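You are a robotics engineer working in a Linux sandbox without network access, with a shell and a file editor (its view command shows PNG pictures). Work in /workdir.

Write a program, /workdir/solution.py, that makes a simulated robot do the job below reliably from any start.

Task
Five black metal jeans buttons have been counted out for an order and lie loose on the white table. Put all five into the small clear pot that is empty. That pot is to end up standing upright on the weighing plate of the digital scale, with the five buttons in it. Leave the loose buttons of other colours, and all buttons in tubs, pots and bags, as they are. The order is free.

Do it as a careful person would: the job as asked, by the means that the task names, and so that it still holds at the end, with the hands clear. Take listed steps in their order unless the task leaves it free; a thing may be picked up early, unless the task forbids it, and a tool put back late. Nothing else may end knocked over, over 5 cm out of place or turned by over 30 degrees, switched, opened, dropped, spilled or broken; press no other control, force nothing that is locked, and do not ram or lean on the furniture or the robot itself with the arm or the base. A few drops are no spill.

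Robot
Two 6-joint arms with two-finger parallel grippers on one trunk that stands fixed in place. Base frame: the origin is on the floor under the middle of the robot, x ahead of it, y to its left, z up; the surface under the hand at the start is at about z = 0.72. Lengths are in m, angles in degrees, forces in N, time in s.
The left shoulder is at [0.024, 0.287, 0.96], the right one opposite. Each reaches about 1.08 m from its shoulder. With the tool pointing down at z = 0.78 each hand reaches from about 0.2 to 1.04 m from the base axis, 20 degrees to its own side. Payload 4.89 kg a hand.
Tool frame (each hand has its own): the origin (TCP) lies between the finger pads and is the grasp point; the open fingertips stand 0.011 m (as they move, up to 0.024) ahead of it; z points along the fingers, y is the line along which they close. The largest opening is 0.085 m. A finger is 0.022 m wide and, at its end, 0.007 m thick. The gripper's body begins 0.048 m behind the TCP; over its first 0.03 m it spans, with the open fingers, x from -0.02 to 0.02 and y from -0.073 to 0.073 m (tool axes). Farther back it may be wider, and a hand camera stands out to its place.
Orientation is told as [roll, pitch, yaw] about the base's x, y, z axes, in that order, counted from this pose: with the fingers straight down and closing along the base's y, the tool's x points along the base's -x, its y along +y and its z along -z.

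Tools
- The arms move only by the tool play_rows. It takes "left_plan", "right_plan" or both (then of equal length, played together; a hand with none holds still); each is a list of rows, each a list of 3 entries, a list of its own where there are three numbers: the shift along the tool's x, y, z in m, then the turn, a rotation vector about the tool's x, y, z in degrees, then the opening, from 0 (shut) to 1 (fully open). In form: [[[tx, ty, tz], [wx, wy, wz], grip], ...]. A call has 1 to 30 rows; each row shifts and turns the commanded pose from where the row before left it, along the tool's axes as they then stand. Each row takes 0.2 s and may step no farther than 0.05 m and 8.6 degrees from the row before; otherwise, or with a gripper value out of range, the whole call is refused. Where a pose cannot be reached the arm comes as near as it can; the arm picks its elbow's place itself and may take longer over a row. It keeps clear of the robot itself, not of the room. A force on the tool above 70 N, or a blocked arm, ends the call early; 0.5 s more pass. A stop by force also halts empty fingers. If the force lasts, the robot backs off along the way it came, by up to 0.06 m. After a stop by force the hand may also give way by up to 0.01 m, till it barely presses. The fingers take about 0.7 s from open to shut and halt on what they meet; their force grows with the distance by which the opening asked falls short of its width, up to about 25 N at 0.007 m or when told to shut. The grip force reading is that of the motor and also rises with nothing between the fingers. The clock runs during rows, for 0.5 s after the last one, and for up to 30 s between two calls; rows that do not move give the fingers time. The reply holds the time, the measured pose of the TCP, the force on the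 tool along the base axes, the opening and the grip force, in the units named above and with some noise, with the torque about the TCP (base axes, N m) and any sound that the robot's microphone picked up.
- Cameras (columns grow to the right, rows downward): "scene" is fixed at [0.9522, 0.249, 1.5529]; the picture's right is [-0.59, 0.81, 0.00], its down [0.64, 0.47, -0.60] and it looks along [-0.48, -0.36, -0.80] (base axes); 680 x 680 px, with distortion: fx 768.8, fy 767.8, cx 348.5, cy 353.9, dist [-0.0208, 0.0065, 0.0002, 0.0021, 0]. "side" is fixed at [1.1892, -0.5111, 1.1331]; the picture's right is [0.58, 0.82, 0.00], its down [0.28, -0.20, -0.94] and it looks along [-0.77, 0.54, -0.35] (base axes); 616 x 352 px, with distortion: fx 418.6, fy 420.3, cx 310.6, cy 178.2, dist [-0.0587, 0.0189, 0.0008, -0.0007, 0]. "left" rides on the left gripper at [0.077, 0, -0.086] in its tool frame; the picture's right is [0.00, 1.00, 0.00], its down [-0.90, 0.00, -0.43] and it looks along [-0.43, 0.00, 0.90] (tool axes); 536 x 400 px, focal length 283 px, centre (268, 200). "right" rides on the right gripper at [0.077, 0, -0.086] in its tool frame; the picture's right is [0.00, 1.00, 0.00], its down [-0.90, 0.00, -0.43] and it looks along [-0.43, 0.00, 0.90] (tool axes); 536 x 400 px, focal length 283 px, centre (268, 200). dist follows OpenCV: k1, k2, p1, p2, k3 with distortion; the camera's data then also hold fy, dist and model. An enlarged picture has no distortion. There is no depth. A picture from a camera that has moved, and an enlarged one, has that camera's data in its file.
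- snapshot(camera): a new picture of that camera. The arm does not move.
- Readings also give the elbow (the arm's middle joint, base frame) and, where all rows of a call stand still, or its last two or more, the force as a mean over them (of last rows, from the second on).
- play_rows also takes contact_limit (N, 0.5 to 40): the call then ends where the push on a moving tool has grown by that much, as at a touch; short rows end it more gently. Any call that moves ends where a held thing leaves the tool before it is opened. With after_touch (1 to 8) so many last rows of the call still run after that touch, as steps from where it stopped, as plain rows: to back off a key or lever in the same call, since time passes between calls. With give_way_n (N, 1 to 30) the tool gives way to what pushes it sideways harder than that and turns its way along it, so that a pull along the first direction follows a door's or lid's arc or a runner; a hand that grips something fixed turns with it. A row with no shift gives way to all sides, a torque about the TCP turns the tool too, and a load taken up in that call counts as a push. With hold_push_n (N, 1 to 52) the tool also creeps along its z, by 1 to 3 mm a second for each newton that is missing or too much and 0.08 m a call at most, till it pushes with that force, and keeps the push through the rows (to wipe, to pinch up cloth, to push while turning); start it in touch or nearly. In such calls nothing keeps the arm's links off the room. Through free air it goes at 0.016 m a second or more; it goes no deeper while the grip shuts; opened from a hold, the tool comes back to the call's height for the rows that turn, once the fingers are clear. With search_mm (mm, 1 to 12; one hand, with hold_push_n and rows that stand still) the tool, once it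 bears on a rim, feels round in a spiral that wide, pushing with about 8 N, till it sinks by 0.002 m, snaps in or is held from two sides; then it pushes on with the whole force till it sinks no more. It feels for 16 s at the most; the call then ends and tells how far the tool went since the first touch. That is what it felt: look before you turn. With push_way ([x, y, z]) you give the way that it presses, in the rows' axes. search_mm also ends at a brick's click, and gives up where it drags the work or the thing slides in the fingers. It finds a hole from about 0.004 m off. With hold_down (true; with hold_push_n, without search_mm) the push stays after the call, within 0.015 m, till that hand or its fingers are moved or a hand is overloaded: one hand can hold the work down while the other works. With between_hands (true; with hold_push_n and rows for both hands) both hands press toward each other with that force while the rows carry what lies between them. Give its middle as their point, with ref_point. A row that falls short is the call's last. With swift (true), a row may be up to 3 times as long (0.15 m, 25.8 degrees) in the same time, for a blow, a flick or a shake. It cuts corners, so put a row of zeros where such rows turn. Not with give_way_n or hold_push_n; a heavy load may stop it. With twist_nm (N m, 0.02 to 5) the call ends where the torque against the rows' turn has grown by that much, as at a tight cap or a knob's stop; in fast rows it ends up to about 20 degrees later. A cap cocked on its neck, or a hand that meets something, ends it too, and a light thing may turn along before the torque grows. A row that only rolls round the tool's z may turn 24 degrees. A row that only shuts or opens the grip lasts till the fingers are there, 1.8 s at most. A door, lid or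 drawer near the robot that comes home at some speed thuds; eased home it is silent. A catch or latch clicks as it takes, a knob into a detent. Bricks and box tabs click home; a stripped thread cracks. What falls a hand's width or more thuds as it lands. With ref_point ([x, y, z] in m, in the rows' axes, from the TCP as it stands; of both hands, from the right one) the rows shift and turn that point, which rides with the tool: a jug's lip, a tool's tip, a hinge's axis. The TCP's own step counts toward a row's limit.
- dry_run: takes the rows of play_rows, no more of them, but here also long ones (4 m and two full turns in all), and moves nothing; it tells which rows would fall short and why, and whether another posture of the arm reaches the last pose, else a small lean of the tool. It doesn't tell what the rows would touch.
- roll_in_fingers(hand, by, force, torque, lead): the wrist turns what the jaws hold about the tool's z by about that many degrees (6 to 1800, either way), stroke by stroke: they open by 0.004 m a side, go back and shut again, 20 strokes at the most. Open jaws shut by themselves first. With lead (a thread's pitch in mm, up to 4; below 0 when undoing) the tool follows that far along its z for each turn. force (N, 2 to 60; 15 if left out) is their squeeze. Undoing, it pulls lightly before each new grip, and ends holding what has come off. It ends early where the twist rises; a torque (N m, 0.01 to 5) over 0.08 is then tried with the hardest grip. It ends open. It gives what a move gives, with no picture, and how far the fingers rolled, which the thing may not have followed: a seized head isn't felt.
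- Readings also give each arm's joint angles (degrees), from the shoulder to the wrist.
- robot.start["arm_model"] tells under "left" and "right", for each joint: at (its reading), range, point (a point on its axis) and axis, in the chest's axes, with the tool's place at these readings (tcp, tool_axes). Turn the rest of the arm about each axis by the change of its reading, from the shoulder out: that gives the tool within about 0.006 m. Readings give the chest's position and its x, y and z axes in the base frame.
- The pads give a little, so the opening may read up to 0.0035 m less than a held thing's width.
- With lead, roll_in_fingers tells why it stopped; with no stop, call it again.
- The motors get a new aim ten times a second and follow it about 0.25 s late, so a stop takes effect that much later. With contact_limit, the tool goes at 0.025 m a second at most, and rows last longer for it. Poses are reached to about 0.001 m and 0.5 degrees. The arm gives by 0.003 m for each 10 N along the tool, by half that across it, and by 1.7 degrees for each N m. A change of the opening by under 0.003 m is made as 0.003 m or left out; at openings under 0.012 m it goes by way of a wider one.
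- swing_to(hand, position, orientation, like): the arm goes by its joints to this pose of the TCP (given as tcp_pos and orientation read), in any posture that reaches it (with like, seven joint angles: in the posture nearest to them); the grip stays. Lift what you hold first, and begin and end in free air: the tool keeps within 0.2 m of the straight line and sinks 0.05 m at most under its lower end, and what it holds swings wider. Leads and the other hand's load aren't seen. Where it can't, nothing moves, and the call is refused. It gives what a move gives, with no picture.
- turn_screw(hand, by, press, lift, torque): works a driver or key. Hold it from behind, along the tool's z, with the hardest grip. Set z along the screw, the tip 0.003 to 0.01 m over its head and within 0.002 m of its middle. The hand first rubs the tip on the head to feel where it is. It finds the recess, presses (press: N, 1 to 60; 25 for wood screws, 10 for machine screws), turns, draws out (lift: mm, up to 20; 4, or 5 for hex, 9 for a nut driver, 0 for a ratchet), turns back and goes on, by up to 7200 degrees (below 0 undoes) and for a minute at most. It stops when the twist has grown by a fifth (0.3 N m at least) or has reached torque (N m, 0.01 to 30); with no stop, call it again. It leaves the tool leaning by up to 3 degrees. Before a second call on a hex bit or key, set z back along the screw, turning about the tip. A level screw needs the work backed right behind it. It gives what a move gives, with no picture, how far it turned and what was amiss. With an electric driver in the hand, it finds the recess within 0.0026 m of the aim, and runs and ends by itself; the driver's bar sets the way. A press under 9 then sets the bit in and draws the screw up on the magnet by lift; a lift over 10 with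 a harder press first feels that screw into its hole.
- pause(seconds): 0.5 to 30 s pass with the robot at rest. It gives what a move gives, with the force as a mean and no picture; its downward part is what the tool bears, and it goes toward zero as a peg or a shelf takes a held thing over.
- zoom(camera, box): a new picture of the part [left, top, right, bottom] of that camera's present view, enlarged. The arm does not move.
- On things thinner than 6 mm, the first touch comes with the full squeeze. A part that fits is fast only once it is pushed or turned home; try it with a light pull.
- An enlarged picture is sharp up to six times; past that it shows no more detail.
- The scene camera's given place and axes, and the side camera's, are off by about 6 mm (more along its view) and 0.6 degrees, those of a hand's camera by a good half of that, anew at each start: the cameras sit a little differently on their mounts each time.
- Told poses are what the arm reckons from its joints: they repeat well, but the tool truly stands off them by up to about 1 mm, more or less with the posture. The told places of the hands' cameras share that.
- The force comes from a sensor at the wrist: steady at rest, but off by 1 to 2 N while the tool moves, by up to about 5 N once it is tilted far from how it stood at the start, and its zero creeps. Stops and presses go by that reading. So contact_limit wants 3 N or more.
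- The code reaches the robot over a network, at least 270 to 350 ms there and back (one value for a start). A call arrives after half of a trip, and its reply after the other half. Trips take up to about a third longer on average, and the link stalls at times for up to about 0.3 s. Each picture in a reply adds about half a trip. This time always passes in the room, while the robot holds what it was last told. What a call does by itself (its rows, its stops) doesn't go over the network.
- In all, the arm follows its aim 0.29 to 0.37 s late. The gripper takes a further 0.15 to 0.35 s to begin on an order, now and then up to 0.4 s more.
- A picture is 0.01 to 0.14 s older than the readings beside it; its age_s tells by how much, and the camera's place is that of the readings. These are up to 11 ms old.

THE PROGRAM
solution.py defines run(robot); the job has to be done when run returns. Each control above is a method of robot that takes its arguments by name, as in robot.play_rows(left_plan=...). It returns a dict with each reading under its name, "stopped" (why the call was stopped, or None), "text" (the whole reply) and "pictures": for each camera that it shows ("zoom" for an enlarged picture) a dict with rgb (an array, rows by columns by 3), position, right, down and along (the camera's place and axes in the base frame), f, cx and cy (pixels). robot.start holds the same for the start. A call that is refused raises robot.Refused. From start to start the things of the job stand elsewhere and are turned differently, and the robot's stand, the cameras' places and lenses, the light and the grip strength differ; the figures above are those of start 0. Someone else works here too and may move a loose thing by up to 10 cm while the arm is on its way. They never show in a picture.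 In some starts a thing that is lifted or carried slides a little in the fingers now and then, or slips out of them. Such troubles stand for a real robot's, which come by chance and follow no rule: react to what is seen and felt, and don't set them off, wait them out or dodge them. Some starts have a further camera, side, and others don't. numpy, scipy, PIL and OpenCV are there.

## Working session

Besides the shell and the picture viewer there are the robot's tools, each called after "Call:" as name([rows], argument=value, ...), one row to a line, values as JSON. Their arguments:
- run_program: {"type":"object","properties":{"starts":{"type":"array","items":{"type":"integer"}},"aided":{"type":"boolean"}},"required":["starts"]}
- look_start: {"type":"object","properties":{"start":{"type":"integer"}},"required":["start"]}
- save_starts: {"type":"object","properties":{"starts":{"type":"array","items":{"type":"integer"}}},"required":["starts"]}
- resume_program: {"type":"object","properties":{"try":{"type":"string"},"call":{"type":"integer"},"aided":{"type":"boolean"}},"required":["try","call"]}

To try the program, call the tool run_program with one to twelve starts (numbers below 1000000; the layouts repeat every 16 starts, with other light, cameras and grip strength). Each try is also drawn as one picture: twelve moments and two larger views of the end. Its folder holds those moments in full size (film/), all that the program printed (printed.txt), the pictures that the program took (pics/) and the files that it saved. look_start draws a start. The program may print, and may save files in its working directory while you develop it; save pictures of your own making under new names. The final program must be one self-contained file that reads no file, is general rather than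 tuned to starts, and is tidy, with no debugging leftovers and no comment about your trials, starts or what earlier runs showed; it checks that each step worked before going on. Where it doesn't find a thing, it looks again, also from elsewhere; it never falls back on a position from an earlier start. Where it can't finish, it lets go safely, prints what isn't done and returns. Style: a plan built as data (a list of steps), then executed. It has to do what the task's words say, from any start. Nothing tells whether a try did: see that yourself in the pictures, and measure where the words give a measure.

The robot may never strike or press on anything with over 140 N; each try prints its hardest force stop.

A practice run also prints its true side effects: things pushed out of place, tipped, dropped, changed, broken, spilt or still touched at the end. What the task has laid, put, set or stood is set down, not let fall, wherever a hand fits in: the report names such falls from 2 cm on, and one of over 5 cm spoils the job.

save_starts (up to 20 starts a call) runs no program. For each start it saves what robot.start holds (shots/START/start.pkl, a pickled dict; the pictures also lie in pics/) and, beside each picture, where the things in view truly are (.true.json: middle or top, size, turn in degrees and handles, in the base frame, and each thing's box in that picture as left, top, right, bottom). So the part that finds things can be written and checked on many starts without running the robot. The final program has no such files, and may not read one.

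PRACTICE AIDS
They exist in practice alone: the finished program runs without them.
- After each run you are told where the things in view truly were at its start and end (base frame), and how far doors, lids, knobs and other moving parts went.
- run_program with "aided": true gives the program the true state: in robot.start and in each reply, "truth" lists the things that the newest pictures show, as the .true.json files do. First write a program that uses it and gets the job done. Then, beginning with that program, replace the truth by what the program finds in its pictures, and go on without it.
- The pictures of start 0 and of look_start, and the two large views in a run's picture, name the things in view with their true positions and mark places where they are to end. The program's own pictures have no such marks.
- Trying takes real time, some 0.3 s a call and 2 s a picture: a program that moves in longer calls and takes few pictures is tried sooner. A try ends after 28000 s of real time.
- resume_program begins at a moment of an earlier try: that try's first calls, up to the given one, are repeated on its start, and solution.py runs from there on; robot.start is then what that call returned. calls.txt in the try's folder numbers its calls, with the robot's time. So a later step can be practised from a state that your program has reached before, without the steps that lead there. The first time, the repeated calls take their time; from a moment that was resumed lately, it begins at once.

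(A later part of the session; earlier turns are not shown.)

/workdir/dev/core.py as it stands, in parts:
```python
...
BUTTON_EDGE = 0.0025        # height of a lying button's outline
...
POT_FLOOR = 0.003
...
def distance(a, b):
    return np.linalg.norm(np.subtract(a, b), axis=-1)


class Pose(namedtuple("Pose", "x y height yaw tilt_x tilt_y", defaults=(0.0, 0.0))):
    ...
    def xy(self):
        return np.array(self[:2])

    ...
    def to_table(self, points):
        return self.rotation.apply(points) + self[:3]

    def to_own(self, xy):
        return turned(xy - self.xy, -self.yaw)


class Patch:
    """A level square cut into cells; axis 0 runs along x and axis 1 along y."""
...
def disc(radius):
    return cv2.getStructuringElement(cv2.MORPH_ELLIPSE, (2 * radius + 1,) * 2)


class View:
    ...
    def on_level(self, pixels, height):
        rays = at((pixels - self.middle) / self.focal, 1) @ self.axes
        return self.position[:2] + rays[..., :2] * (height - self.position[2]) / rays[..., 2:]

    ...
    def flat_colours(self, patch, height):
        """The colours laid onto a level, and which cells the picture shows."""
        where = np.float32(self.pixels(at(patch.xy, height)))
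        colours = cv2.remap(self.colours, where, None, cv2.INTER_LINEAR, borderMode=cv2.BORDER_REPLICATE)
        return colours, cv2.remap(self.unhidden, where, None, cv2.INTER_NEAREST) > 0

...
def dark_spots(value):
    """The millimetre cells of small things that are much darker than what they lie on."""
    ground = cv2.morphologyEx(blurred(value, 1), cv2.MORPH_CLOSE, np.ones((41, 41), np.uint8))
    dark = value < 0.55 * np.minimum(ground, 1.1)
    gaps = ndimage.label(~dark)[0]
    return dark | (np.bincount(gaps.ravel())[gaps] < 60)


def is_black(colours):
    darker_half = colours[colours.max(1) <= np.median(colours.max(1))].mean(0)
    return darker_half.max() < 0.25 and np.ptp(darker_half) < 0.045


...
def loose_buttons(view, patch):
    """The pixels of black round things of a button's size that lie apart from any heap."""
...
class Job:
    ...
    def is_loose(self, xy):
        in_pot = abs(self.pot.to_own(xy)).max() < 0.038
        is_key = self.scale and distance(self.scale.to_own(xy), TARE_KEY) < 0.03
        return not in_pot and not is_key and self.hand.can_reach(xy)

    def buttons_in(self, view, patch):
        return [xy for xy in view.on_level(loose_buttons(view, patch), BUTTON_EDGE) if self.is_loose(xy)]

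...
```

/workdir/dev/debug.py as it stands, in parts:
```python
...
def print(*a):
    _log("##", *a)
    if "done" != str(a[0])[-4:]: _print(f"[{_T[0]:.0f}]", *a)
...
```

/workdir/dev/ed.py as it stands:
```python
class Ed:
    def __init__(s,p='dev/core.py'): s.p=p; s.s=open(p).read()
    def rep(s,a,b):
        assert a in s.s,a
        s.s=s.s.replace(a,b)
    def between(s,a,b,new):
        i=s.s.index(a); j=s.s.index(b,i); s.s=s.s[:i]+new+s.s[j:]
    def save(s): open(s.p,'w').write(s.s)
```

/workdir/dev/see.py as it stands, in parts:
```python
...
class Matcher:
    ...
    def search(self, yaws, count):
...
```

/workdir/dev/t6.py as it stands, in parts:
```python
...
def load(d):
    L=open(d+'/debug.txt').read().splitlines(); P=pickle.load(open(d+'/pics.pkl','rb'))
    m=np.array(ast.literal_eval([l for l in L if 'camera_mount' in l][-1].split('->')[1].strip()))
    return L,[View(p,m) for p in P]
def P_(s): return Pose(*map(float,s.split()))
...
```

View /workdir/view/a.png

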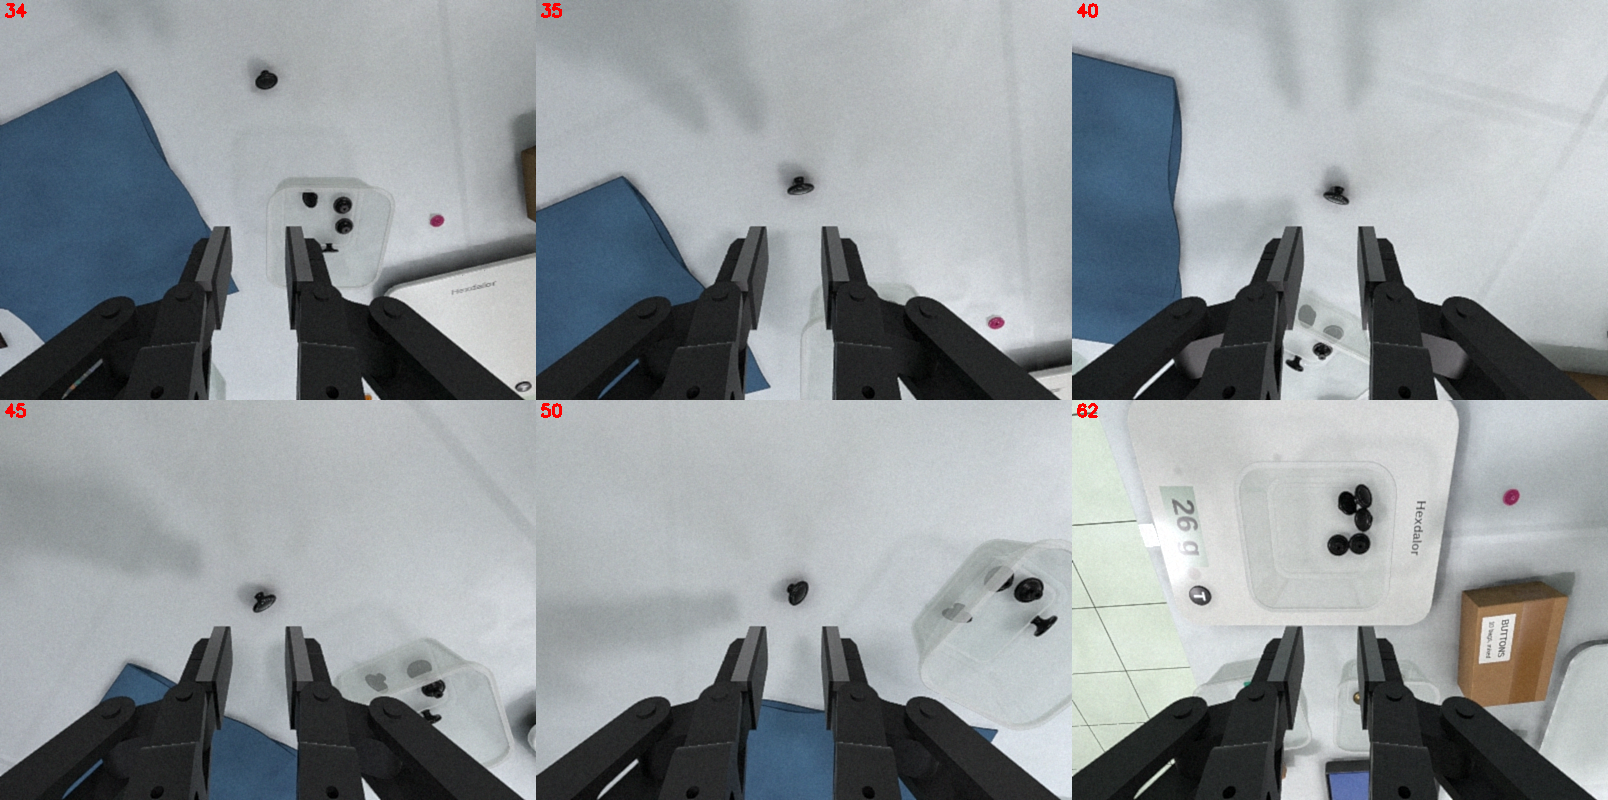

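```bash
cd /workdir && cat > dev/t18.py <<'EOF'
import sys; sys.path.insert(0,'dev')
from t6 import *
L,V=load('runs/020_start58')
for i in (34,35,39,40,44,45,50):
    patch=Patch([0.532,-0.113],0.04)
    c,seen=V[i].flat_colours(patch,BUTTON_EDGE); d=dark_spots(c.max(2))&(distance(patch.xy,[0.532,-0.113])<0.018)
    e=ndimage.distance_transform_edt(d)
    out=[]
    for thin in (3,3.5,4,5):
        dep=np.maximum(e-thin,0)
        if dep.any():
            m=np.average(patch.xy.reshape(-1,2),axis=0,weights=dep.ravel()**2); away=distance(patch.xy,m)
            out.append((thin,m.round(4).tolist(),round(away[dep>0].max(),4),bool(is_black(c[away<0.007]))))
    print(i,d.sum(),e.max().round(2),out)
# blob areas in pots over all injected runs
import collections
for d in sorted(glob.glob('runs/020_*')+glob.glob('runs/017_*')+glob.glob('runs/019_*')):
    L,V=load(d); res=[]
    for l in L:
        m=re.search(r'pot_contents \[\[?(?:V\d+ )*V(\d+)\]? P\(([^)]*)\)\]  -> C\((\d+)',l)
        if m and V[int(m[1])].position[2]<0.29 and int(m[3])>=4:
            pot=P_(m[2]); view=V[int(m[1])]
            floor = pot.to_table([0, 0, POT_FLOOR + BUTTON_EDGE]); patch = Patch(floor[:2], 0.07)
            colours, seen = view.flat_colours(patch, floor[2]); fm=abs(pot.to_own(patch.xy)).max(2)
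            dark = dark_spots(colours.max(2)) & seen & (fm < 0.040)
            labels, n = ndimage.label(cv2.morphologyEx(np.uint8(dark), cv2.MORPH_OPEN, disc(2)))
            res.append(f"V{m[1]}:"+'+'.join('%.2f'%(a/227) for a in sorted(np.bincount(labels.ravel())[1:])))
    print(d[5:],*res[-3:])
EOF
OMP_NUM_THREADS=1 python3 dev/t18.py
```

```text
34 168 6.08 [(3, [0.5319, -0.1131], np.float64(0.0055), True), (3.5, [0.532, -0.1131], np.float64(0.0052), True), (4, [0.532, -0.1131], np.float64(0.0043), True), (5, [0.5319, -0.1133], np.float64(0.0025), True)]
35 138 5.39 [(3, [0.5311, -0.1127], np.float64(0.0056), True), (3.5, [0.5311, -0.1127], np.float64(0.004), True), (4, [0.531, -0.1126], np.float64(0.0026), True), (5, [0.531, -0.113], np.float64(0.0), True)]
39 166 6.0 [(3, [0.5327, -0.1128], np.float64(0.0054), True), (3.5, [0.5327, -0.1128], np.float64(0.0052), True), (4, [0.5327, -0.1128], np.float64(0.0042), True), (5, [0.5327, -0.1127], np.float64(0.0024), True)]
40 148 5.39 [(3, [0.5321, -0.1134], np.float64(0.0052), True), (3.5, [0.5321, -0.1134], np.float64(0.0039), True), (4, [0.5321, -0.1134], np.float64(0.0025), True), (5, [0.532, -0.1135], np.float64(0.0005), True)]
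44 168 6.32 [(3, [0.5315, -0.1128], np.float64(0.0053), True), (3.5, [0.5315, -0.1128], np.float64(0.0053), True), (4, [0.5315, -0.1127], np.float64(0.0043), True), (5, [0.5314, -0.1126], np.float64(0.0027), True)]
45 151 5.0 [(3, [0.5315, -0.1129], np.float64(0.0063), True), (3.5, [0.5315, -0.1127], np.float64(0.0055), True), (4, [0.5314, -0.1126], np.float64(0.0025), True)]
50 176 6.32 [(3, [0.5312, -0.1143], np.float64(0.006), True), (3.5, [0.5312, -0.1142], np.float64(0.0059), True), (4, [0.5312, -0.1142], np.float64(0.0049), True), (5, [0.5311, -0.1142], np.float64(0.0028), True)]
017_start18 V52:1.21+2.67 V53:1.30+2.92 V57:1.50+2.87
017_start20 V44:0.75+0.84+0.91+0.94+0.95 V48:0.73+0.84+0.89+0.96+0.97 V52:0.74+0.85+0.91+0.91+0.94
017_start23 V44:0.76+0.87+0.94+0.98+1.00 V49:0.82+0.95+0.96+0.98+1.04 V53:0.97+0.98+1.00+1.00+1.08
017_start25 V59:4.44 V59:4.47 V60:4.33
017_start28 V55:1.78+2.36 V56:1.86+2.72 V60:1.93+2.94
017_start31 V53:1.07+1.08+2.56 V57:0.98+0.98+0.99+1.81 V61:0.97+0.99+2.74
017_start37 V42:0.93+0.93+0.96+0.98+1.00 V46:0.95+0.96+0.96+0.96+0.98 V50:0.93+0.94+0.96+0.96+0.96
017_start42 V57:4.43 V57:4.43 V58:4.47
019_start58 V26:0.93+0.93+0.93+1.03 V30:0.93+0.94+0.95+0.98+1.03 V34:0.94+0.94+0.96+0.96+1.04
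019_start64 V20:0.93+0.94+0.94+0.95 V24:0.93+0.93+0.94+0.95+0.96 V28:0.94+0.94+0.95+0.95+0.96
019_start68 V20:0.94+0.95+0.97+0.99 V24:0.94+0.96+0.97+0.97+0.98 V28:0.98+0.98+0.98+0.98+0.99
019_start69 V29:0.93+0.95+1.88 V33:0.93+0.96+0.96+1.91 V37:0.93+0.95+0.96+1.91
019_start70 V20:0.94+0.94+0.95+0.95 V24:0.94+0.94+0.96+0.96+0.96 V28:0.93+0.93+0.94+0.96+0.96
019_start71 V20:0.92+0.93+0.95+0.95 V24:0.93+0.94+0.94+0.96+0.96 V28:0.95+0.96+0.97+0.97+0.97
019_start72 V20:0.93+0.96+0.96+0.96 V24:0.93+0.94+0.95+0.97+0.97 V28:0.93+0.95+0.95+0.95+0.96
019_start73 V20:0.97+0.97+0.98+0.99 V24:0.96+0.97+0.98+0.98+0.99 V28:0.99+0.99+0.99+1.00+1.00
019_start74 V20:0.93+0.93+0.95+0.96 V24:0.93+0.94+0.96+0.96+0.96 V28:0.93+0.95+0.95+0.96+0.97
019_start75 V124:0.93+0.93+0.94+1.74 V125:0.89+0.91+0.91+1.78 V130:0.93+0.93+0.94+1.85
019_start80 V20:0.96+0.96+0.96+0.97 V24:0.96+0.96+0.96+0.97+0.98 V28:0.96+0.97+0.98+0.98+0.99
019_start96 V22:0.93+0.93+0.96+0.96 V26:0.93+0.97+0.97+0.97+0.98 V30:0.93+0.96+0.98+0.98+0.99
020_start45 V39:0.68+0.92+0.93+0.94+0.96 V43:0.71+0.91+0.92+0.92+0.93 V47:0.60+0.90+0.92+0.92+0.93
020_start46 V41:0.71+0.92+0.92+0.92+0.92 V45:0.81+0.94+0.94+0.94+0.96 V49:0.78+0.91+0.92+0.92+0.95
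020_start58 V63:1.93+2.29 V64:4.27 V66:1.93+2.31
020_start60 V40:0.85+0.93+2.75 V41:0.92+0.97+2.86 V45:0.98+1.00+2.95
020_start64 V38:0.91+0.92+0.92+0.93+0.94 V42:0.92+0.93+0.93+0.93+0.95 V46:0.92+0.93+0.93+0.93+0.95
020_start70 V44:0.90+0.90+0.93+2.02 V45:0.89+0.91+0.93+1.98 V49:0.93+0.93+0.93+1.93
020_start74 V39:0.93+0.94+0.95+0.96+0.97 V43:0.95+0.96+0.98+0.99+1.00 V47:0.93+0.95+0.96+0.96+0.96
020_start75 V43:0.74+0.92+0.92+0.92+0.92 V47:0.75+0.93+0.93+0.96+0.98 V51:0.87+0.90+0.92+0.93+0.95
```

```bash
cd /workdir && cat > dev/e6.py <<'EOF'
import sys; sys.path.insert(0,'dev')
from ed import Ed
e=Ed()
e.rep('''def loose_buttons(view, patch):
    """The pixels of black round things of a button's size that lie apart from any heap."""
''','''def loose_buttons(view, patch, edge_on=False):
    """The pixels of black round things of a button's size that lie apart from any heap."""
''')
e.rep("distance_transform_edt(dark) - 5, 0)","distance_transform_edt(dark) - (3.5 if edge_on else 5), 0)")
e.rep('''    def buttons_in(self, view, patch):
        return [xy for xy in view.on_level(loose_buttons(view, patch), BUTTON_EDGE) if self.is_loose(xy)]
''','''    def buttons_in(self, view, patch, edge_on=False):
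        return list(filter(self.is_loose, view.on_level(loose_buttons(view, patch, edge_on), BUTTON_EDGE)))
''')
e.rep('''        found = [seen for seen in self.buttons_in(view, Patch(xy, within + 0.04)) if distance(seen, xy) < within]
''','''        """The button nearest to xy; right there it may also show no more than its edge."""
        found = [seen for reach, edge_on in ((within, False), (0.012, True))
                 for seen in self.buttons_in(view, Patch(xy, reach + 0.04), edge_on) if distance(seen, xy) < reach]
''')
e.save()
EOF
python3 dev/e6.py && cat > dev/t19.py <<'EOF'
import sys; sys.path.insert(0,'dev')
from t6 import *
L,V=load('runs/020_start58')
for i in (34,35,39,40,44,45,50):
    p=Patch([0.532,-0.113],0.052)
    print(i,[V[i].on_level(loose_buttons(V[i],p,e),BUTTON_EDGE).round(4).tolist() for e in (False,True)])
worst=[]
for d in sorted(glob.glob('runs/020_*')+glob.glob('runs/019_*')):
    L,V=load(d)
    for l in L:
        m=re.search(r'buttons_in \[ V(\d+) \]  -> (.*)',l)
        if m and V[int(m[1])].position[2]<0.24:
            v=V[int(m[1])]
            for xy in re.findall(r'\[([-\d.]+), ([-\d.e]+)\]',m[2]):
                xy=np.array(xy,float)
                for s in v.on_level(loose_buttons(v,Patch(xy,0.052),True),BUTTON_EDGE):
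                    if distance(s,xy)<0.012: worst.append((round(distance(s,xy),5),d,m[1]))
print(len(worst),sorted(worst)[-5:])
EOF
OMP_NUM_THREADS=1 python3 dev/t19.py; awk 'length>115' dev/core.py | wc -l; awk 'length>120' dev/core.py
cat > dev/unused.py <<'EOF'
import ast,re,collections
s=open('dev/core.py').read(); t=ast.parse(s)
names=set()
for n in ast.walk(t):
    if isinstance(n,(ast.FunctionDef,ast.ClassDef)): names.add(n.name)
    if isinstance(n,ast.alias): names.add(n.asname or n.name)
    if isinstance(n,ast.Name) and isinstance(n.ctx,ast.Store): names.add(n.id)
    if isinstance(n,ast.Attribute) and isinstance(n.ctx,ast.Store): names.add(n.attr)
    if isinstance(n,ast.arg): names.add(n.arg)
c=collections.Counter(re.findall(r'\w+',s))
print('unused:',[n for n in names if c[n]<2])
EOF
python3 dev/unused.py
```

```text
34 [[[0.5319, -0.1133]], [[0.532, -0.1131]]]
35 [[], [[0.5311, -0.1127]]]
39 [[[0.5327, -0.1128]], [[0.5327, -0.1128]]]
40 [[], [[0.5321, -0.1134]]]
44 [[[0.5314, -0.1126]], [[0.5315, -0.1128]]]
45 [[], [[0.5315, -0.1127]]]
50 [[[0.5311, -0.1142]], [[0.5311, -0.1143]]]
366 [(np.float64(0.00043), 'runs/020_start45', '33'), (np.float64(0.00043), 'runs/020_start58', '12'), (np.float64(0.00056), 'runs/020_start75', '25'), (np.float64(0.00064), 'runs/020_start58', '39'), (np.float64(0.001), 'runs/020_start74', '18')]
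1
unused: ['run']
```

```bash
cd /workdir && cp dev/core.py solution.py && cp dev/core.py dev/core_v021.py && python3 -m py_compile solution.py && grep -n "open(\|truth\|pickle\|debug" solution.py; md5sum solution.py
```

```text
2472cc205c03512edd1f17a0de26d968  solution.py
```

Call:
run_program(starts=[100,101,102,103,104,105,106,107,108,109,110,111])

```text
start 100: the program ran to its end; ended at 201 s after 109 calls; force stops 0; side effects: none; picture: runs/021_start100/film.png
truly, at the start (base frame, m): 17 mm jeans button middle [0.523, -0.026, 0.724], turned 34.0 degrees; weighing pot middle [0.604, -0.138, 0.742], turned 19.0 degrees; 17 mm jeans button middle [0.64, -0.003, 0.724], turned -169.0 degrees; 17 mm jeans button middle [0.557, 0.015, 0.724], turned 64.0 degrees; 17 mm jeans button middle [0.484, -0.097, 0.724], turned -12.0 degrees; 17 mm jeans button middle [0.687, -0.04, 0.724], turned 31.0 degrees; digital scale pan top [0.847, 0.002, 0.738], turned 86.0 degrees; folded cloth middle [0.588, -0.338, 0.722], its own corners [[0.712, -0.456, 0.721], [0.712, -0.213, 0.721], [0.646, -0.212, 0.722], [0.637, -0.464, 0.721]], 61% lying open; marker cap middle [0.665, 0.26, 0.73], turned 80.0 degrees; 17 mm jeans button middle [0.73, -0.369, 0.73], turned 29.0 degrees; 14 mm shank button middle [0.736, -0.356, 0.727], turned -129.0 degrees; 14 mm shank button middle [0.725, -0.387, 0.73], turned -75.0 degrees; marker pen middle [0.714, 0.253, 0.729], turned 80.0 degrees; 20 mm copper jeans button middle [0.742, -0.387, 0.733], turned -21.0 degrees; 17 mm bronze jeans button middle [0.737, -0.411, 0.739], turned -36.0 degrees; 14 mm shank button middle [0.745, -0.364, 0.726], turned -31.0 degrees
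truly, at the end (base frame, m): 17 mm jeans button middle [0.869, -0.011, 0.745], turned 37.0 degrees; weighing pot middle [0.847, 0.002, 0.76], turned -4.0 degrees; 17 mm jeans button middle [0.871, 0.011, 0.745], turned 179.0 degrees; 17 mm jeans button middle [0.845, -0.01, 0.745], turned 15.0 degrees; 17 mm jeans button middle [0.825, -0.008, 0.745], turned -35.0 degrees; 17 mm jeans button middle [0.827, 0.014, 0.745], turned -22.0 degrees; digital scale pan top [0.847, 0.002, 0.738], turned 86.0 degrees; folded cloth middle [0.588, -0.338, 0.722], its own corners [[0.712, -0.456, 0.721], [0.712, -0.213, 0.721], [0.646, -0.212, 0.722], [0.637, -0.464, 0.721]], 61% lying open; big tub lid middle [0.538, 0.24, 0.725], turned 90.0 degrees; packing slip middle [0.67, 0.345, 0.72], its own corners [[0.707, 0.293, 0.72], [0.707, 0.397, 0.72], [0.633, 0.397, 0.72], [0.633, 0.293, 0.72]], 100% lying open; 14 mm shank button middle [0.727, -0.451, 0.743], turned -45.0 degrees; 14 mm shank button middle [0.724, -0.451, 0.737], turned -104.0 degrees; 17 mm jeans button middle [0.729, -0.441, 0.737], turned 156.0 degrees; marker cap middle [0.665, 0.26, 0.73], turned 80.0 degrees; 17 mm bronze jeans button middle [0.737, -0.411, 0.739], turned -36.0 degrees; 14 mm shank button middle [0.736, -0.425, 0.738], turned -57.0 degrees
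truly, parts that move: digital scale tare button slides from 0 (shut) to 2 (open) mm: -0 at the start, -0 to -0 on the way, -0 at the end
move the idle hand aside: done
calibrate the hand camera: done
find the scale: done
find the pot: done
find button 1: done
pick up button 1: done
put button 1 into the pot: done
pick up button 2: done
put button 2 into the pot: done
pick up button 3: done
put button 3 into the pot: done
pick up button 4: done
put button 4 into the pot: done
pick up button 5: done
put button 5 into the pot: done
stand the pot on the weighing plate: done
take the hand clear: done
The job is done.

start 101: the program ran to its end; ended at 226 s after 124 calls; force stops 0; side effects: none; picture: runs/021_start101/film.png
truly, at the start (base frame, m): 17 mm jeans button middle [0.656, -0.154, 0.724], turned 143.0 degrees; weighing pot middle [0.495, -0.186, 0.742], turned -90.0 degrees; 17 mm jeans button middle [0.472, 0.007, 0.724], turned 66.0 degrees; 17 mm jeans button middle [0.607, -0.048, 0.724], turned -18.0 degrees; 17 mm jeans button middle [0.416, -0.164, 0.724], turned 64.0 degrees; 17 mm jeans button middle [0.538, 0.029, 0.724], turned 177.0 degrees; digital scale pan top [0.797, -0.048, 0.738], turned 86.0 degrees; marker cap middle [0.615, 0.21, 0.73], turned 80.0 degrees; folded cloth middle [0.538, -0.388, 0.722], its own corners [[0.662, -0.506, 0.721], [0.662, -0.263, 0.721], [0.596, -0.262, 0.722], [0.587, -0.514, 0.721]], 61% lying open; marker pen middle [0.664, 0.203, 0.729], turned 80.0 degrees; small parcel middle [0.64, 0.07, 0.737], turned 94.0 degrees; big tub lid middle [0.488, 0.19, 0.725], turned 90.0 degrees; sorting pot middle [0.755, 0.125, 0.742], turned 84.0 degrees; 20 mm bronze jeans button middle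 [0.737, 0.136, 0.727], turned -98.0 degrees; packing slip middle [0.62, 0.295, 0.72], its own corners [[0.657, 0.243, 0.72], [0.657, 0.347, 0.72], [0.583, 0.347, 0.72], [0.583, 0.243, 0.72]], 100% lying open; 20 mm bronze jeans button middle [0.737, 0.114, 0.727], turned -150.0 degrees
truly, at the end (base frame, m): 17 mm jeans button middle [0.773, -0.034, 0.745], turned 114.0 degrees; weighing pot middle [0.796, -0.048, 0.76], turned -94.0 degrees; 17 mm jeans button middle [0.817, -0.038, 0.745], turned 54.0 degrees; 17 mm jeans button middle [0.817, -0.06, 0.745], turned -6.0 degrees; 17 mm jeans button middle [0.771, -0.056, 0.745], turned 56.0 degrees; 17 mm jeans button middle [0.792, -0.057, 0.745], turned -122.0 degrees; digital scale pan top [0.797, -0.048, 0.738], turned 86.0 degrees; folded cloth middle [0.538, -0.388, 0.722], its own corners [[0.662, -0.506, 0.721], [0.662, -0.263, 0.721], [0.596, -0.262, 0.722], [0.587, -0.514, 0.721]], 61% lying open; 14 mm shank button middle [0.677, -0.501, 0.743], turned -45.0 degrees; 14 mm shank button middle [0.675, -0.437, 0.73], turned -75.0 degrees; 17 mm bronze jeans button middle [0.687, -0.461, 0.739], turned -36.0 degrees; 14 mm shank button middle [0.686, -0.475, 0.738], turned -57.0 degrees; 14 mm shank button middle [0.674, -0.501, 0.737], turned -104.0 degrees; 17 mm jeans button middle [0.679, -0.491, 0.737], turned 156.0 degrees; packing slip middle [0.62, 0.295, 0.72], its own corners [[0.657, 0.243, 0.72], [0.657, 0.347, 0.72], [0.583, 0.347, 0.72], [0.583, 0.243, 0.72]], 100% lying open; 17 mm jeans button middle [0.68, -0.419, 0.73], turned 29.0 degrees
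truly, parts that move: digital scale tare button slides from 0 (shut) to 2 (open) mm: -0 at the start, -0 to -0 on the way, -0 at the end
move the idle hand aside: done
calibrate the hand camera: done
find the scale: done
find the pot: done
find button 1: done
pick up button 1: done
put button 1 into the pot: done
pick up button 2: done
put button 2 into the pot: done
pick up button 3: done
put button 3 into the pot: done
pick up button 4: done
put button 4 into the pot: done
pick up button 5: done
put button 5 into the pot: what the hand held has slipped out
find the pot: done
find button 5: done
pick up button 5: done
put button 5 into the pot: done
stand the pot on the weighing plate: done
take the hand clear: done
The job is done.

start 102: the program ran to its end; ended at 221 s after 124 calls; force stops 0; side effects: none; picture: runs/021_start102/film.png
truly, at the start (base frame, m): 17 mm jeans button middle [0.471, -0.031, 0.724], turned 138.0 degrees; weighing pot middle [0.653, -0.128, 0.742], turned 144.0 degrees; 17 mm jeans button middle [0.717, 0.021, 0.724], turned 167.0 degrees; 17 mm jeans button middle [0.502, -0.154, 0.724], turned 20.0 degrees; 17 mm jeans button middle [0.506, -0.19, 0.724], turned -118.0 degrees; 17 mm jeans button middle [0.646, -0.01, 0.724], turned -7.0 degrees; digital scale pan top [0.847, 0.001, 0.738], turned 86.0 degrees; small parcel middle [0.69, 0.12, 0.737], turned 94.0 degrees; folded cloth middle [0.587, -0.338, 0.722], its own corners [[0.712, -0.456, 0.721], [0.712, -0.213, 0.721], [0.646, -0.212, 0.722], [0.636, -0.464, 0.721]], 61% lying open; big tub lid middle [0.538, 0.24, 0.725], turned 90.0 degrees; marker cap middle [0.665, 0.26, 0.73], turned 80.0 degrees; marker pen middle [0.714, 0.253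, 0.729], turned 80.0 degrees; sorting pot middle [0.805, 0.175, 0.742], turned 84.0 degrees; 20 mm bronze jeans button middle [0.787, 0.164, 0.727], turned -150.0 degrees; 20 mm bronze jeans button middle [0.787, 0.186, 0.727], turned -98.0 degrees; 13 mm shank button middle [0.7, -0.01, 0.723], turned 140.0 degrees
truly, at the end (base frame, m): 17 mm jeans button middle [0.849, 0.014, 0.745], turned 118.0 degrees; weighing pot middle [0.847, 0.002, 0.76], turned 86.0 degrees; 17 mm jeans button middle [0.872, 0.014, 0.745], turned -6.0 degrees; 17 mm jeans button middle [0.827, 0.015, 0.745], turned -65.0 degrees; 17 mm jeans button middle [0.866, -0.009, 0.745], turned 176.0 degrees; 17 mm jeans button middle [0.825, -0.006, 0.745], turned -65.0 degrees; digital scale pan top [0.847, 0.001, 0.738], turned 86.0 degrees; folded cloth middle [0.587, -0.338, 0.722], its own corners [[0.712, -0.456, 0.721], [0.712, -0.213, 0.721], [0.646, -0.212, 0.722], [0.636, -0.464, 0.721]], 61% lying open; big tub lid middle [0.538, 0.24, 0.725], turned 90.0 degrees; packing slip middle [0.67, 0.345, 0.72], its own corners [[0.707, 0.293, 0.72], [0.707, 0.397, 0.72], [0.633, 0.397, 0.72], [0.633, 0.293, 0.72]], 100% lying open; 14 mm shank button middle [0.727, -0.451, 0.743], turned -45.0 degrees; 17 mm jeans button middle [0.729, -0.441, 0.737], turned 156.0 degrees; 17 mm bronze jeans button middle [0.736, -0.412, 0.739], turned -36.0 degrees; 14 mm shank button middle [0.735, -0.425, 0.738], turned -57.0 degrees; marker cap middle [0.665, 0.26, 0.73], turned 80.0 degrees; 14 mm shank button middle [0.725, -0.387, 0.73], turned -76.0 degrees
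truly, parts that move: digital scale tare button slides from 0 (shut) to 2 (open) mm: -0 at the start, -0 to -0 on the way, -0 at the end
move the idle hand aside: done
calibrate the hand camera: done
find the scale: done
find the pot: done
find button 1: done
pick up button 1: done
put button 1 into the pot: done
pick up button 2: done
put button 2 into the pot: done
pick up button 3: done
put button 3 into the pot: done
pick up button 4: done
put button 4 into the pot: what the hand held has slipped out
find the pot: done
find button 4: done
pick up button 4: done
put button 4 into the pot: done
pick up button 5: done
put button 5 into the pot: done
stand the pot on the weighing plate: done
take the hand clear: done
The job is done.

start 103: the program ran to its end; ended at 200 s after 109 calls; force stops 0; side effects: none; picture: runs/021_start103/film.png
truly, at the start (base frame, m): 17 mm jeans button middle [0.514, 0.076, 0.724], turned -138.0 degrees; weighing pot middle [0.653, -0.088, 0.742], turned -87.0 degrees; 17 mm jeans button middle [0.531, 0.119, 0.724], turned 63.0 degrees; 17 mm jeans button middle [0.564, -0.131, 0.724], turned 5.0 degrees; 17 mm jeans button middle [0.742, -0.086, 0.724], turned 28.0 degrees; 17 mm jeans button middle [0.621, 0.075, 0.724], turned -112.0 degrees; digital scale pan top [0.897, 0.051, 0.738], turned 86.0 degrees; folded cloth middle [0.637, -0.288, 0.722], its own corners [[0.762, -0.406, 0.721], [0.762, -0.163, 0.721], [0.696, -0.162, 0.722], [0.686, -0.414, 0.721]], 61% lying open; big tub lid middle [0.588, 0.29, 0.725], turned 90.0 degrees; marker cap middle [0.715, 0.31, 0.73], turned 80.0 degrees; marker pen middle [0.764, 0.303, 0.729], turned 80.0 degrees; packing slip middle [0.72, 0.395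, 0.72], its own corners [[0.757, 0.343, 0.72], [0.757, 0.447, 0.72], [0.683, 0.447, 0.72], [0.683, 0.343, 0.72]], 100% lying open; small parcel middle [0.74, 0.17, 0.737], turned 94.0 degrees; 17 mm jeans button middle [0.78, -0.32, 0.73], turned 29.0 degrees; 14 mm shank button middle [0.786, -0.306, 0.727], turned -129.0 degrees; 14 mm shank button middle [0.775, -0.337, 0.73], turned -76.0 degrees
truly, at the end (base frame, m): 17 mm jeans button middle [0.921, 0.063, 0.745], turned -144.0 degrees; weighing pot middle [0.897, 0.052, 0.76], turned -94.0 degrees; 17 mm jeans button middle [0.895, 0.064, 0.745], turned 32.0 degrees; 17 mm jeans button middle [0.875, 0.065, 0.745], turned -96.0 degrees; 17 mm jeans button middle [0.875, 0.044, 0.745], turned -5.0 degrees; 17 mm jeans button middle [0.918, 0.041, 0.745], turned -95.0 degrees; digital scale pan top [0.897, 0.051, 0.738], turned 86.0 degrees; big tub lid middle [0.588, 0.29, 0.725], turned 90.0 degrees; pot lid middle [0.355, 0.27, 0.725], turned 90.0 degrees; folded cloth middle [0.637, -0.288, 0.722], its own corners [[0.762, -0.406, 0.721], [0.762, -0.163, 0.721], [0.696, -0.162, 0.722], [0.686, -0.414, 0.721]], 61% lying open; packing slip middle [0.72, 0.395, 0.72], its own corners [[0.757, 0.343, 0.72], [0.757, 0.447, 0.72], [0.683, 0.447, 0.72], [0.683, 0.343, 0.72]], 100% lying open; marker cap middle [0.715, 0.31, 0.73], turned 80.0 degrees; folded cloth middle [0.638, -0.61, 0.721], its own corners [[0.539, -0.791, 0.721], [0.549, -0.438, 0.721], [0.554, -0.444, 0.722], [0.545, -0.788, 0.722]], 54% lying open; 14 mm shank button middle [0.777, -0.401, 0.743], turned -45.0 degrees; 17 mm jeans button middle [0.779, -0.391, 0.737], turned 156.0 degrees; 17 mm jeans button middle [0.781, -0.413,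 0.737], turned -53.0 degrees
truly, parts that move: digital scale tare button slides from 0 (shut) to 2 (open) mm: -0 at the start, -0 to -0 on the way, -0 at the end
move the idle hand aside: done
calibrate the hand camera: done
find the scale: done
find the pot: done
find button 1: done
pick up button 1: done
put button 1 into the pot: done
pick up button 2: done
put button 2 into the pot: done
pick up button 3: done
put button 3 into the pot: done
pick up button 4: done
put button 4 into the pot: done
pick up button 5: done
put button 5 into the pot: done
stand the pot on the weighing plate: done
take the hand clear: done
The job is done.

start 104: the program ran to its end; ended at 203 s after 109 calls; force stops 0; side effects: none; picture: runs/021_start104/film.png
truly, at the start (base frame, m): 17 mm jeans button middle [0.595, 0.044, 0.724], turned 38.0 degrees; weighing pot middle [0.473, -0.007, 0.742], turned 97.0 degrees; 17 mm jeans button middle [0.477, -0.094, 0.724], turned -147.0 degrees; 17 mm jeans button middle [0.549, 0.13, 0.724], turned 11.0 degrees; 17 mm jeans button middle [0.663, 0.089, 0.724], turned -147.0 degrees; 17 mm jeans button middle [0.554, 0.021, 0.724], turned -172.0 degrees; digital scale pan top [0.797, 0.051, 0.738], turned 86.0 degrees; marker cap middle [0.615, 0.31, 0.73], turned 80.0 degrees; big tub lid middle [0.488, 0.29, 0.725], turned 90.0 degrees; marker pen middle [0.664, 0.303, 0.729], turned 80.0 degrees; small parcel middle [0.64, 0.17, 0.737], turned 94.0 degrees; packing slip middle [0.62, 0.395, 0.72], its own corners [[0.657, 0.343, 0.72], [0.657, 0.447, 0.72], [0.583, 0.447, 0.72], [0.583, 0.343, 0.72]], 100% lying open; folded cloth middle [0.537, -0.288, 0.722], its own corners [[0.662, -0.406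, 0.721], [0.662, -0.163, 0.721], [0.596, -0.162, 0.722], [0.586, -0.414, 0.721]], 61% lying open; 20 mm bronze jeans button middle [0.737, 0.236, 0.727], turned -98.0 degrees; sorting pot middle [0.755, 0.225, 0.742], turned 84.0 degrees; 17 mm jeans button middle [0.68, -0.32, 0.73], turned 29.0 degrees
truly, at the end (base frame, m): 17 mm jeans button middle [0.819, 0.04, 0.745], turned 58.0 degrees; weighing pot middle [0.798, 0.052, 0.76], turned 86.0 degrees; 17 mm jeans button middle [0.778, 0.065, 0.745], turned 114.0 degrees; 17 mm jeans button middle [0.82, 0.061, 0.745], turned -2.0 degrees; 17 mm jeans button middle [0.796, 0.041, 0.745], turned 117.0 degrees; 17 mm jeans button middle [0.775, 0.042, 0.745], turned 177.0 degrees; digital scale pan top [0.797, 0.051, 0.738], turned 86.0 degrees; big tub lid middle [0.488, 0.29, 0.725], turned 90.0 degrees; folded cloth middle [0.537, -0.288, 0.722], its own corners [[0.662, -0.406, 0.721], [0.662, -0.163, 0.721], [0.596, -0.162, 0.722], [0.586, -0.414, 0.721]], 61% lying open; packing slip middle [0.62, 0.395, 0.72], its own corners [[0.657, 0.343, 0.72], [0.657, 0.447, 0.72], [0.583, 0.447, 0.72], [0.583, 0.343, 0.72]], 100% lying open; marker cap middle [0.615, 0.31, 0.73], turned 80.0 degrees; 14 mm shank button middle [0.677, -0.401, 0.743], turned -45.0 degrees; 17 mm jeans button middle [0.679, -0.391, 0.737], turned 156.0 degrees; 14 mm shank button middle [0.693, -0.419, 0.744], turned -85.0 degrees; 17 mm jeans button middle [0.681, -0.413, 0.737], turned -53.0 degrees; 14 mm shank button middle [0.685, -0.375, 0.738], turned -57.0 degrees
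truly, parts that move: digital scale tare button slides from 0 (shut) to 2 (open) mm: -0 at the start, -0 to -0 on the way, -0 at the end
move the idle hand aside: done
calibrate the hand camera: done
find the scale: done
find the pot: done
find button 1: done
pick up button 1: done
put button 1 into the pot: done
pick up button 2: done
put button 2 into the pot: done
pick up button 3: done
put button 3 into the pot: done
pick up button 4: done
put button 4 into the pot: done
pick up button 5: done
put button 5 into the pot: done
stand the pot on the weighing plate: done
take the hand clear: done
The job is done.

start 105: the program ran to its end; ended at 209 s after 109 calls; force stops 0; side effects: none; picture: runs/021_start105/film.png
truly, at the start (base frame, m): 17 mm jeans button middle [0.757, 0.022, 0.724], turned -123.0 degrees; weighing pot middle [0.637, -0.123, 0.742], turned 172.0 degrees; 17 mm jeans button middle [0.596, 0.029, 0.724], turned 12.0 degrees; 17 mm jeans button middle [0.718, -0.106, 0.724], turned -173.0 degrees; 17 mm jeans button middle [0.602, 0.106, 0.724], turned 92.0 degrees; 17 mm jeans button middle [0.715, 0.032, 0.724], turned 41.0 degrees; digital scale pan top [0.897, 0.001, 0.738], turned 86.0 degrees; big tub lid middle [0.588, 0.24, 0.725], turned 90.0 degrees; small parcel middle [0.74, 0.12, 0.737], turned 94.0 degrees; marker cap middle [0.715, 0.26, 0.73], turned 80.0 degrees; folded cloth middle [0.637, -0.338, 0.722], its own corners [[0.762, -0.456, 0.721], [0.762, -0.213, 0.721], [0.696, -0.212, 0.722], [0.686, -0.464, 0.721]], 61% lying open; marker pen middle [0.764, 0.253, 0.729], turned 80.0 degrees; pot lid middle [0.355, 0.22, 0.725], turned 90.0 degrees; packing slip middle [0.72, 0.345,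 0.72], its own corners [[0.757, 0.293, 0.72], [0.757, 0.397, 0.72], [0.683, 0.397, 0.72], [0.683, 0.293, 0.72]], 100% lying open; 13 mm shank button middle [0.75, -0.01, 0.723], turned 140.0 degrees; 20 mm bronze jeans button middle [0.837, 0.164, 0.727], turned -150.0 degrees
truly, at the end (base frame, m): 17 mm jeans button middle [0.922, 0.011, 0.745], turned -35.0 degrees; weighing pot middle [0.898, 0.002, 0.76], turned 176.0 degrees; 17 mm jeans button middle [0.877, 0.015, 0.745], turned -2.0 degrees; 17 mm jeans button middle [0.876, -0.007, 0.745], turned 175.0 degrees; 17 mm jeans button middle [0.894, -0.009, 0.745], turned -4.0 degrees; 17 mm jeans button middle [0.919, -0.011, 0.745], turned 115.0 degrees; digital scale pan top [0.897, 0.001, 0.738], turned 86.0 degrees; folded cloth middle [0.637, -0.338, 0.722], its own corners [[0.762, -0.456, 0.721], [0.762, -0.213, 0.721], [0.696, -0.212, 0.722], [0.686, -0.464, 0.721]], 61% lying open; big tub lid middle [0.588, 0.24, 0.725], turned 90.0 degrees; pot lid middle [0.355, 0.22, 0.725], turned 90.0 degrees; packing slip middle [0.72, 0.345, 0.72], its own corners [[0.757, 0.293, 0.72], [0.757, 0.397, 0.72], [0.683, 0.397, 0.72], [0.683, 0.293, 0.72]], 100% lying open; marker cap middle [0.715, 0.26, 0.73], turned 80.0 degrees; 14 mm shank button middle [0.777, -0.451, 0.743], turned -45.0 degrees; 14 mm shank button middle [0.774, -0.451, 0.737], turned -104.0 degrees; 17 mm jeans button middle [0.779, -0.441, 0.737], turned 156.0 degrees; 17 mm bronze jeans button middle [0.786, -0.412, 0.739], turned -36.0 degrees
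truly, parts that move: digital scale tare button slides from 0 (shut) to 2 (open) mm: -0 at the start, -0 to -0 on the way, -0 at the end
move the idle hand aside: done
calibrate the hand camera: done
find the scale: done
find the pot: done
find button 1: done
pick up button 1: done
put button 1 into the pot: done
pick up button 2: done
put button 2 into the pot: done
pick up button 3: done
put button 3 into the pot: done
pick up button 4: done
put button 4 into the pot: done
pick up button 5: done
put button 5 into the pot: done
stand the pot on the weighing plate: done
take the hand clear: done
The job is done.

start 106: the program ran to its end; ended at 224 s after 109 calls; force stops 0; side effects: none; picture: runs/021_start106/film.png
truly, at the start (base frame, m): 17 mm jeans button middle [0.679, -0.023, 0.724], turned -3.0 degrees; weighing pot middle [0.576, -0.134, 0.742], turned 69.0 degrees; 17 mm jeans button middle [0.632, -0.031, 0.724], turned 176.0 degrees; 17 mm jeans button middle [0.484, -0.053, 0.724], turned -70.0 degrees; 17 mm jeans button middle [0.515, 0.106, 0.724], turned -114.0 degrees; 17 mm jeans button middle [0.523, 0.009, 0.724], turned 139.0 degrees; digital scale pan top [0.847, 0.002, 0.738], turned 86.0 degrees; small parcel middle [0.69, 0.12, 0.737], turned 94.0 degrees; marker cap middle [0.665, 0.26, 0.73], turned 80.0 degrees; marker pen middle [0.714, 0.253, 0.729], turned 80.0 degrees; folded cloth middle [0.588, -0.338, 0.722], its own corners [[0.712, -0.456, 0.721], [0.712, -0.213, 0.721], [0.646, -0.212, 0.722], [0.637, -0.464, 0.721]], 61% lying open; big tub lid middle [0.538, 0.24, 0.725], turned 90.0 degrees; sorting pot middle [0.805, 0.175, 0.742], turned 84.0 degrees; 17 mm jeans button middle [0.73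, -0.369, 0.73], turned 29.0 degrees; 14 mm shank button middle [0.725, -0.387, 0.73], turned -75.0 degrees; 14 mm shank button middle [0.736, -0.356, 0.727], turned -129.0 degrees
truly, at the end (base frame, m): 17 mm jeans button middle [0.857, 0.025, 0.745], turned -125.0 degrees; weighing pot middle [0.847, 0.002, 0.76], turned -4.0 degrees; 17 mm jeans button middle [0.825, -0.007, 0.745], turned 115.0 degrees; 17 mm jeans button middle [0.826, 0.015, 0.745], turned 173.0 degrees; 17 mm jeans button middle [0.847, -0.018, 0.745], turned 70.0 degrees; 17 mm jeans button middle [0.872, -0.008, 0.745], turned 54.0 degrees; digital scale pan top [0.847, 0.002, 0.738], turned 86.0 degrees; folded cloth middle [0.588, -0.338, 0.722], its own corners [[0.712, -0.456, 0.721], [0.712, -0.213, 0.721], [0.646, -0.212, 0.722], [0.637, -0.464, 0.721]], 61% lying open; big tub lid middle [0.538, 0.24, 0.725], turned 90.0 degrees; packing slip middle [0.67, 0.345, 0.72], its own corners [[0.707, 0.293, 0.72], [0.707, 0.397, 0.72], [0.633, 0.397, 0.72], [0.633, 0.293, 0.72]], 100% lying open; 17 mm jeans button middle [0.729, -0.441, 0.737], turned 156.0 degrees; marker cap middle [0.665, 0.26, 0.73], turned 80.0 degrees; 17 mm bronze jeans button middle [0.737, -0.411, 0.739], turned -36.0 degrees; 14 mm shank button middle [0.725, -0.387, 0.73], turned -75.0 degrees; 14 mm shank button middle [0.727, -0.428, 0.729], turned 37.0 degrees; 17 mm jeans button middle [0.732, -0.462, 0.737], turned -53.0 degrees
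truly, parts that move: digital scale tare button slides from 0 (shut) to 2 (open) mm: -0 at the start, -0 to -0 on the way, -0 at the end
move the idle hand aside: done
calibrate the hand camera: done
find the scale: done
find the pot: done
find button 1: done
pick up button 1: done
put button 1 into the pot: done
pick up button 2: done
put button 2 into the pot: done
pick up button 3: done
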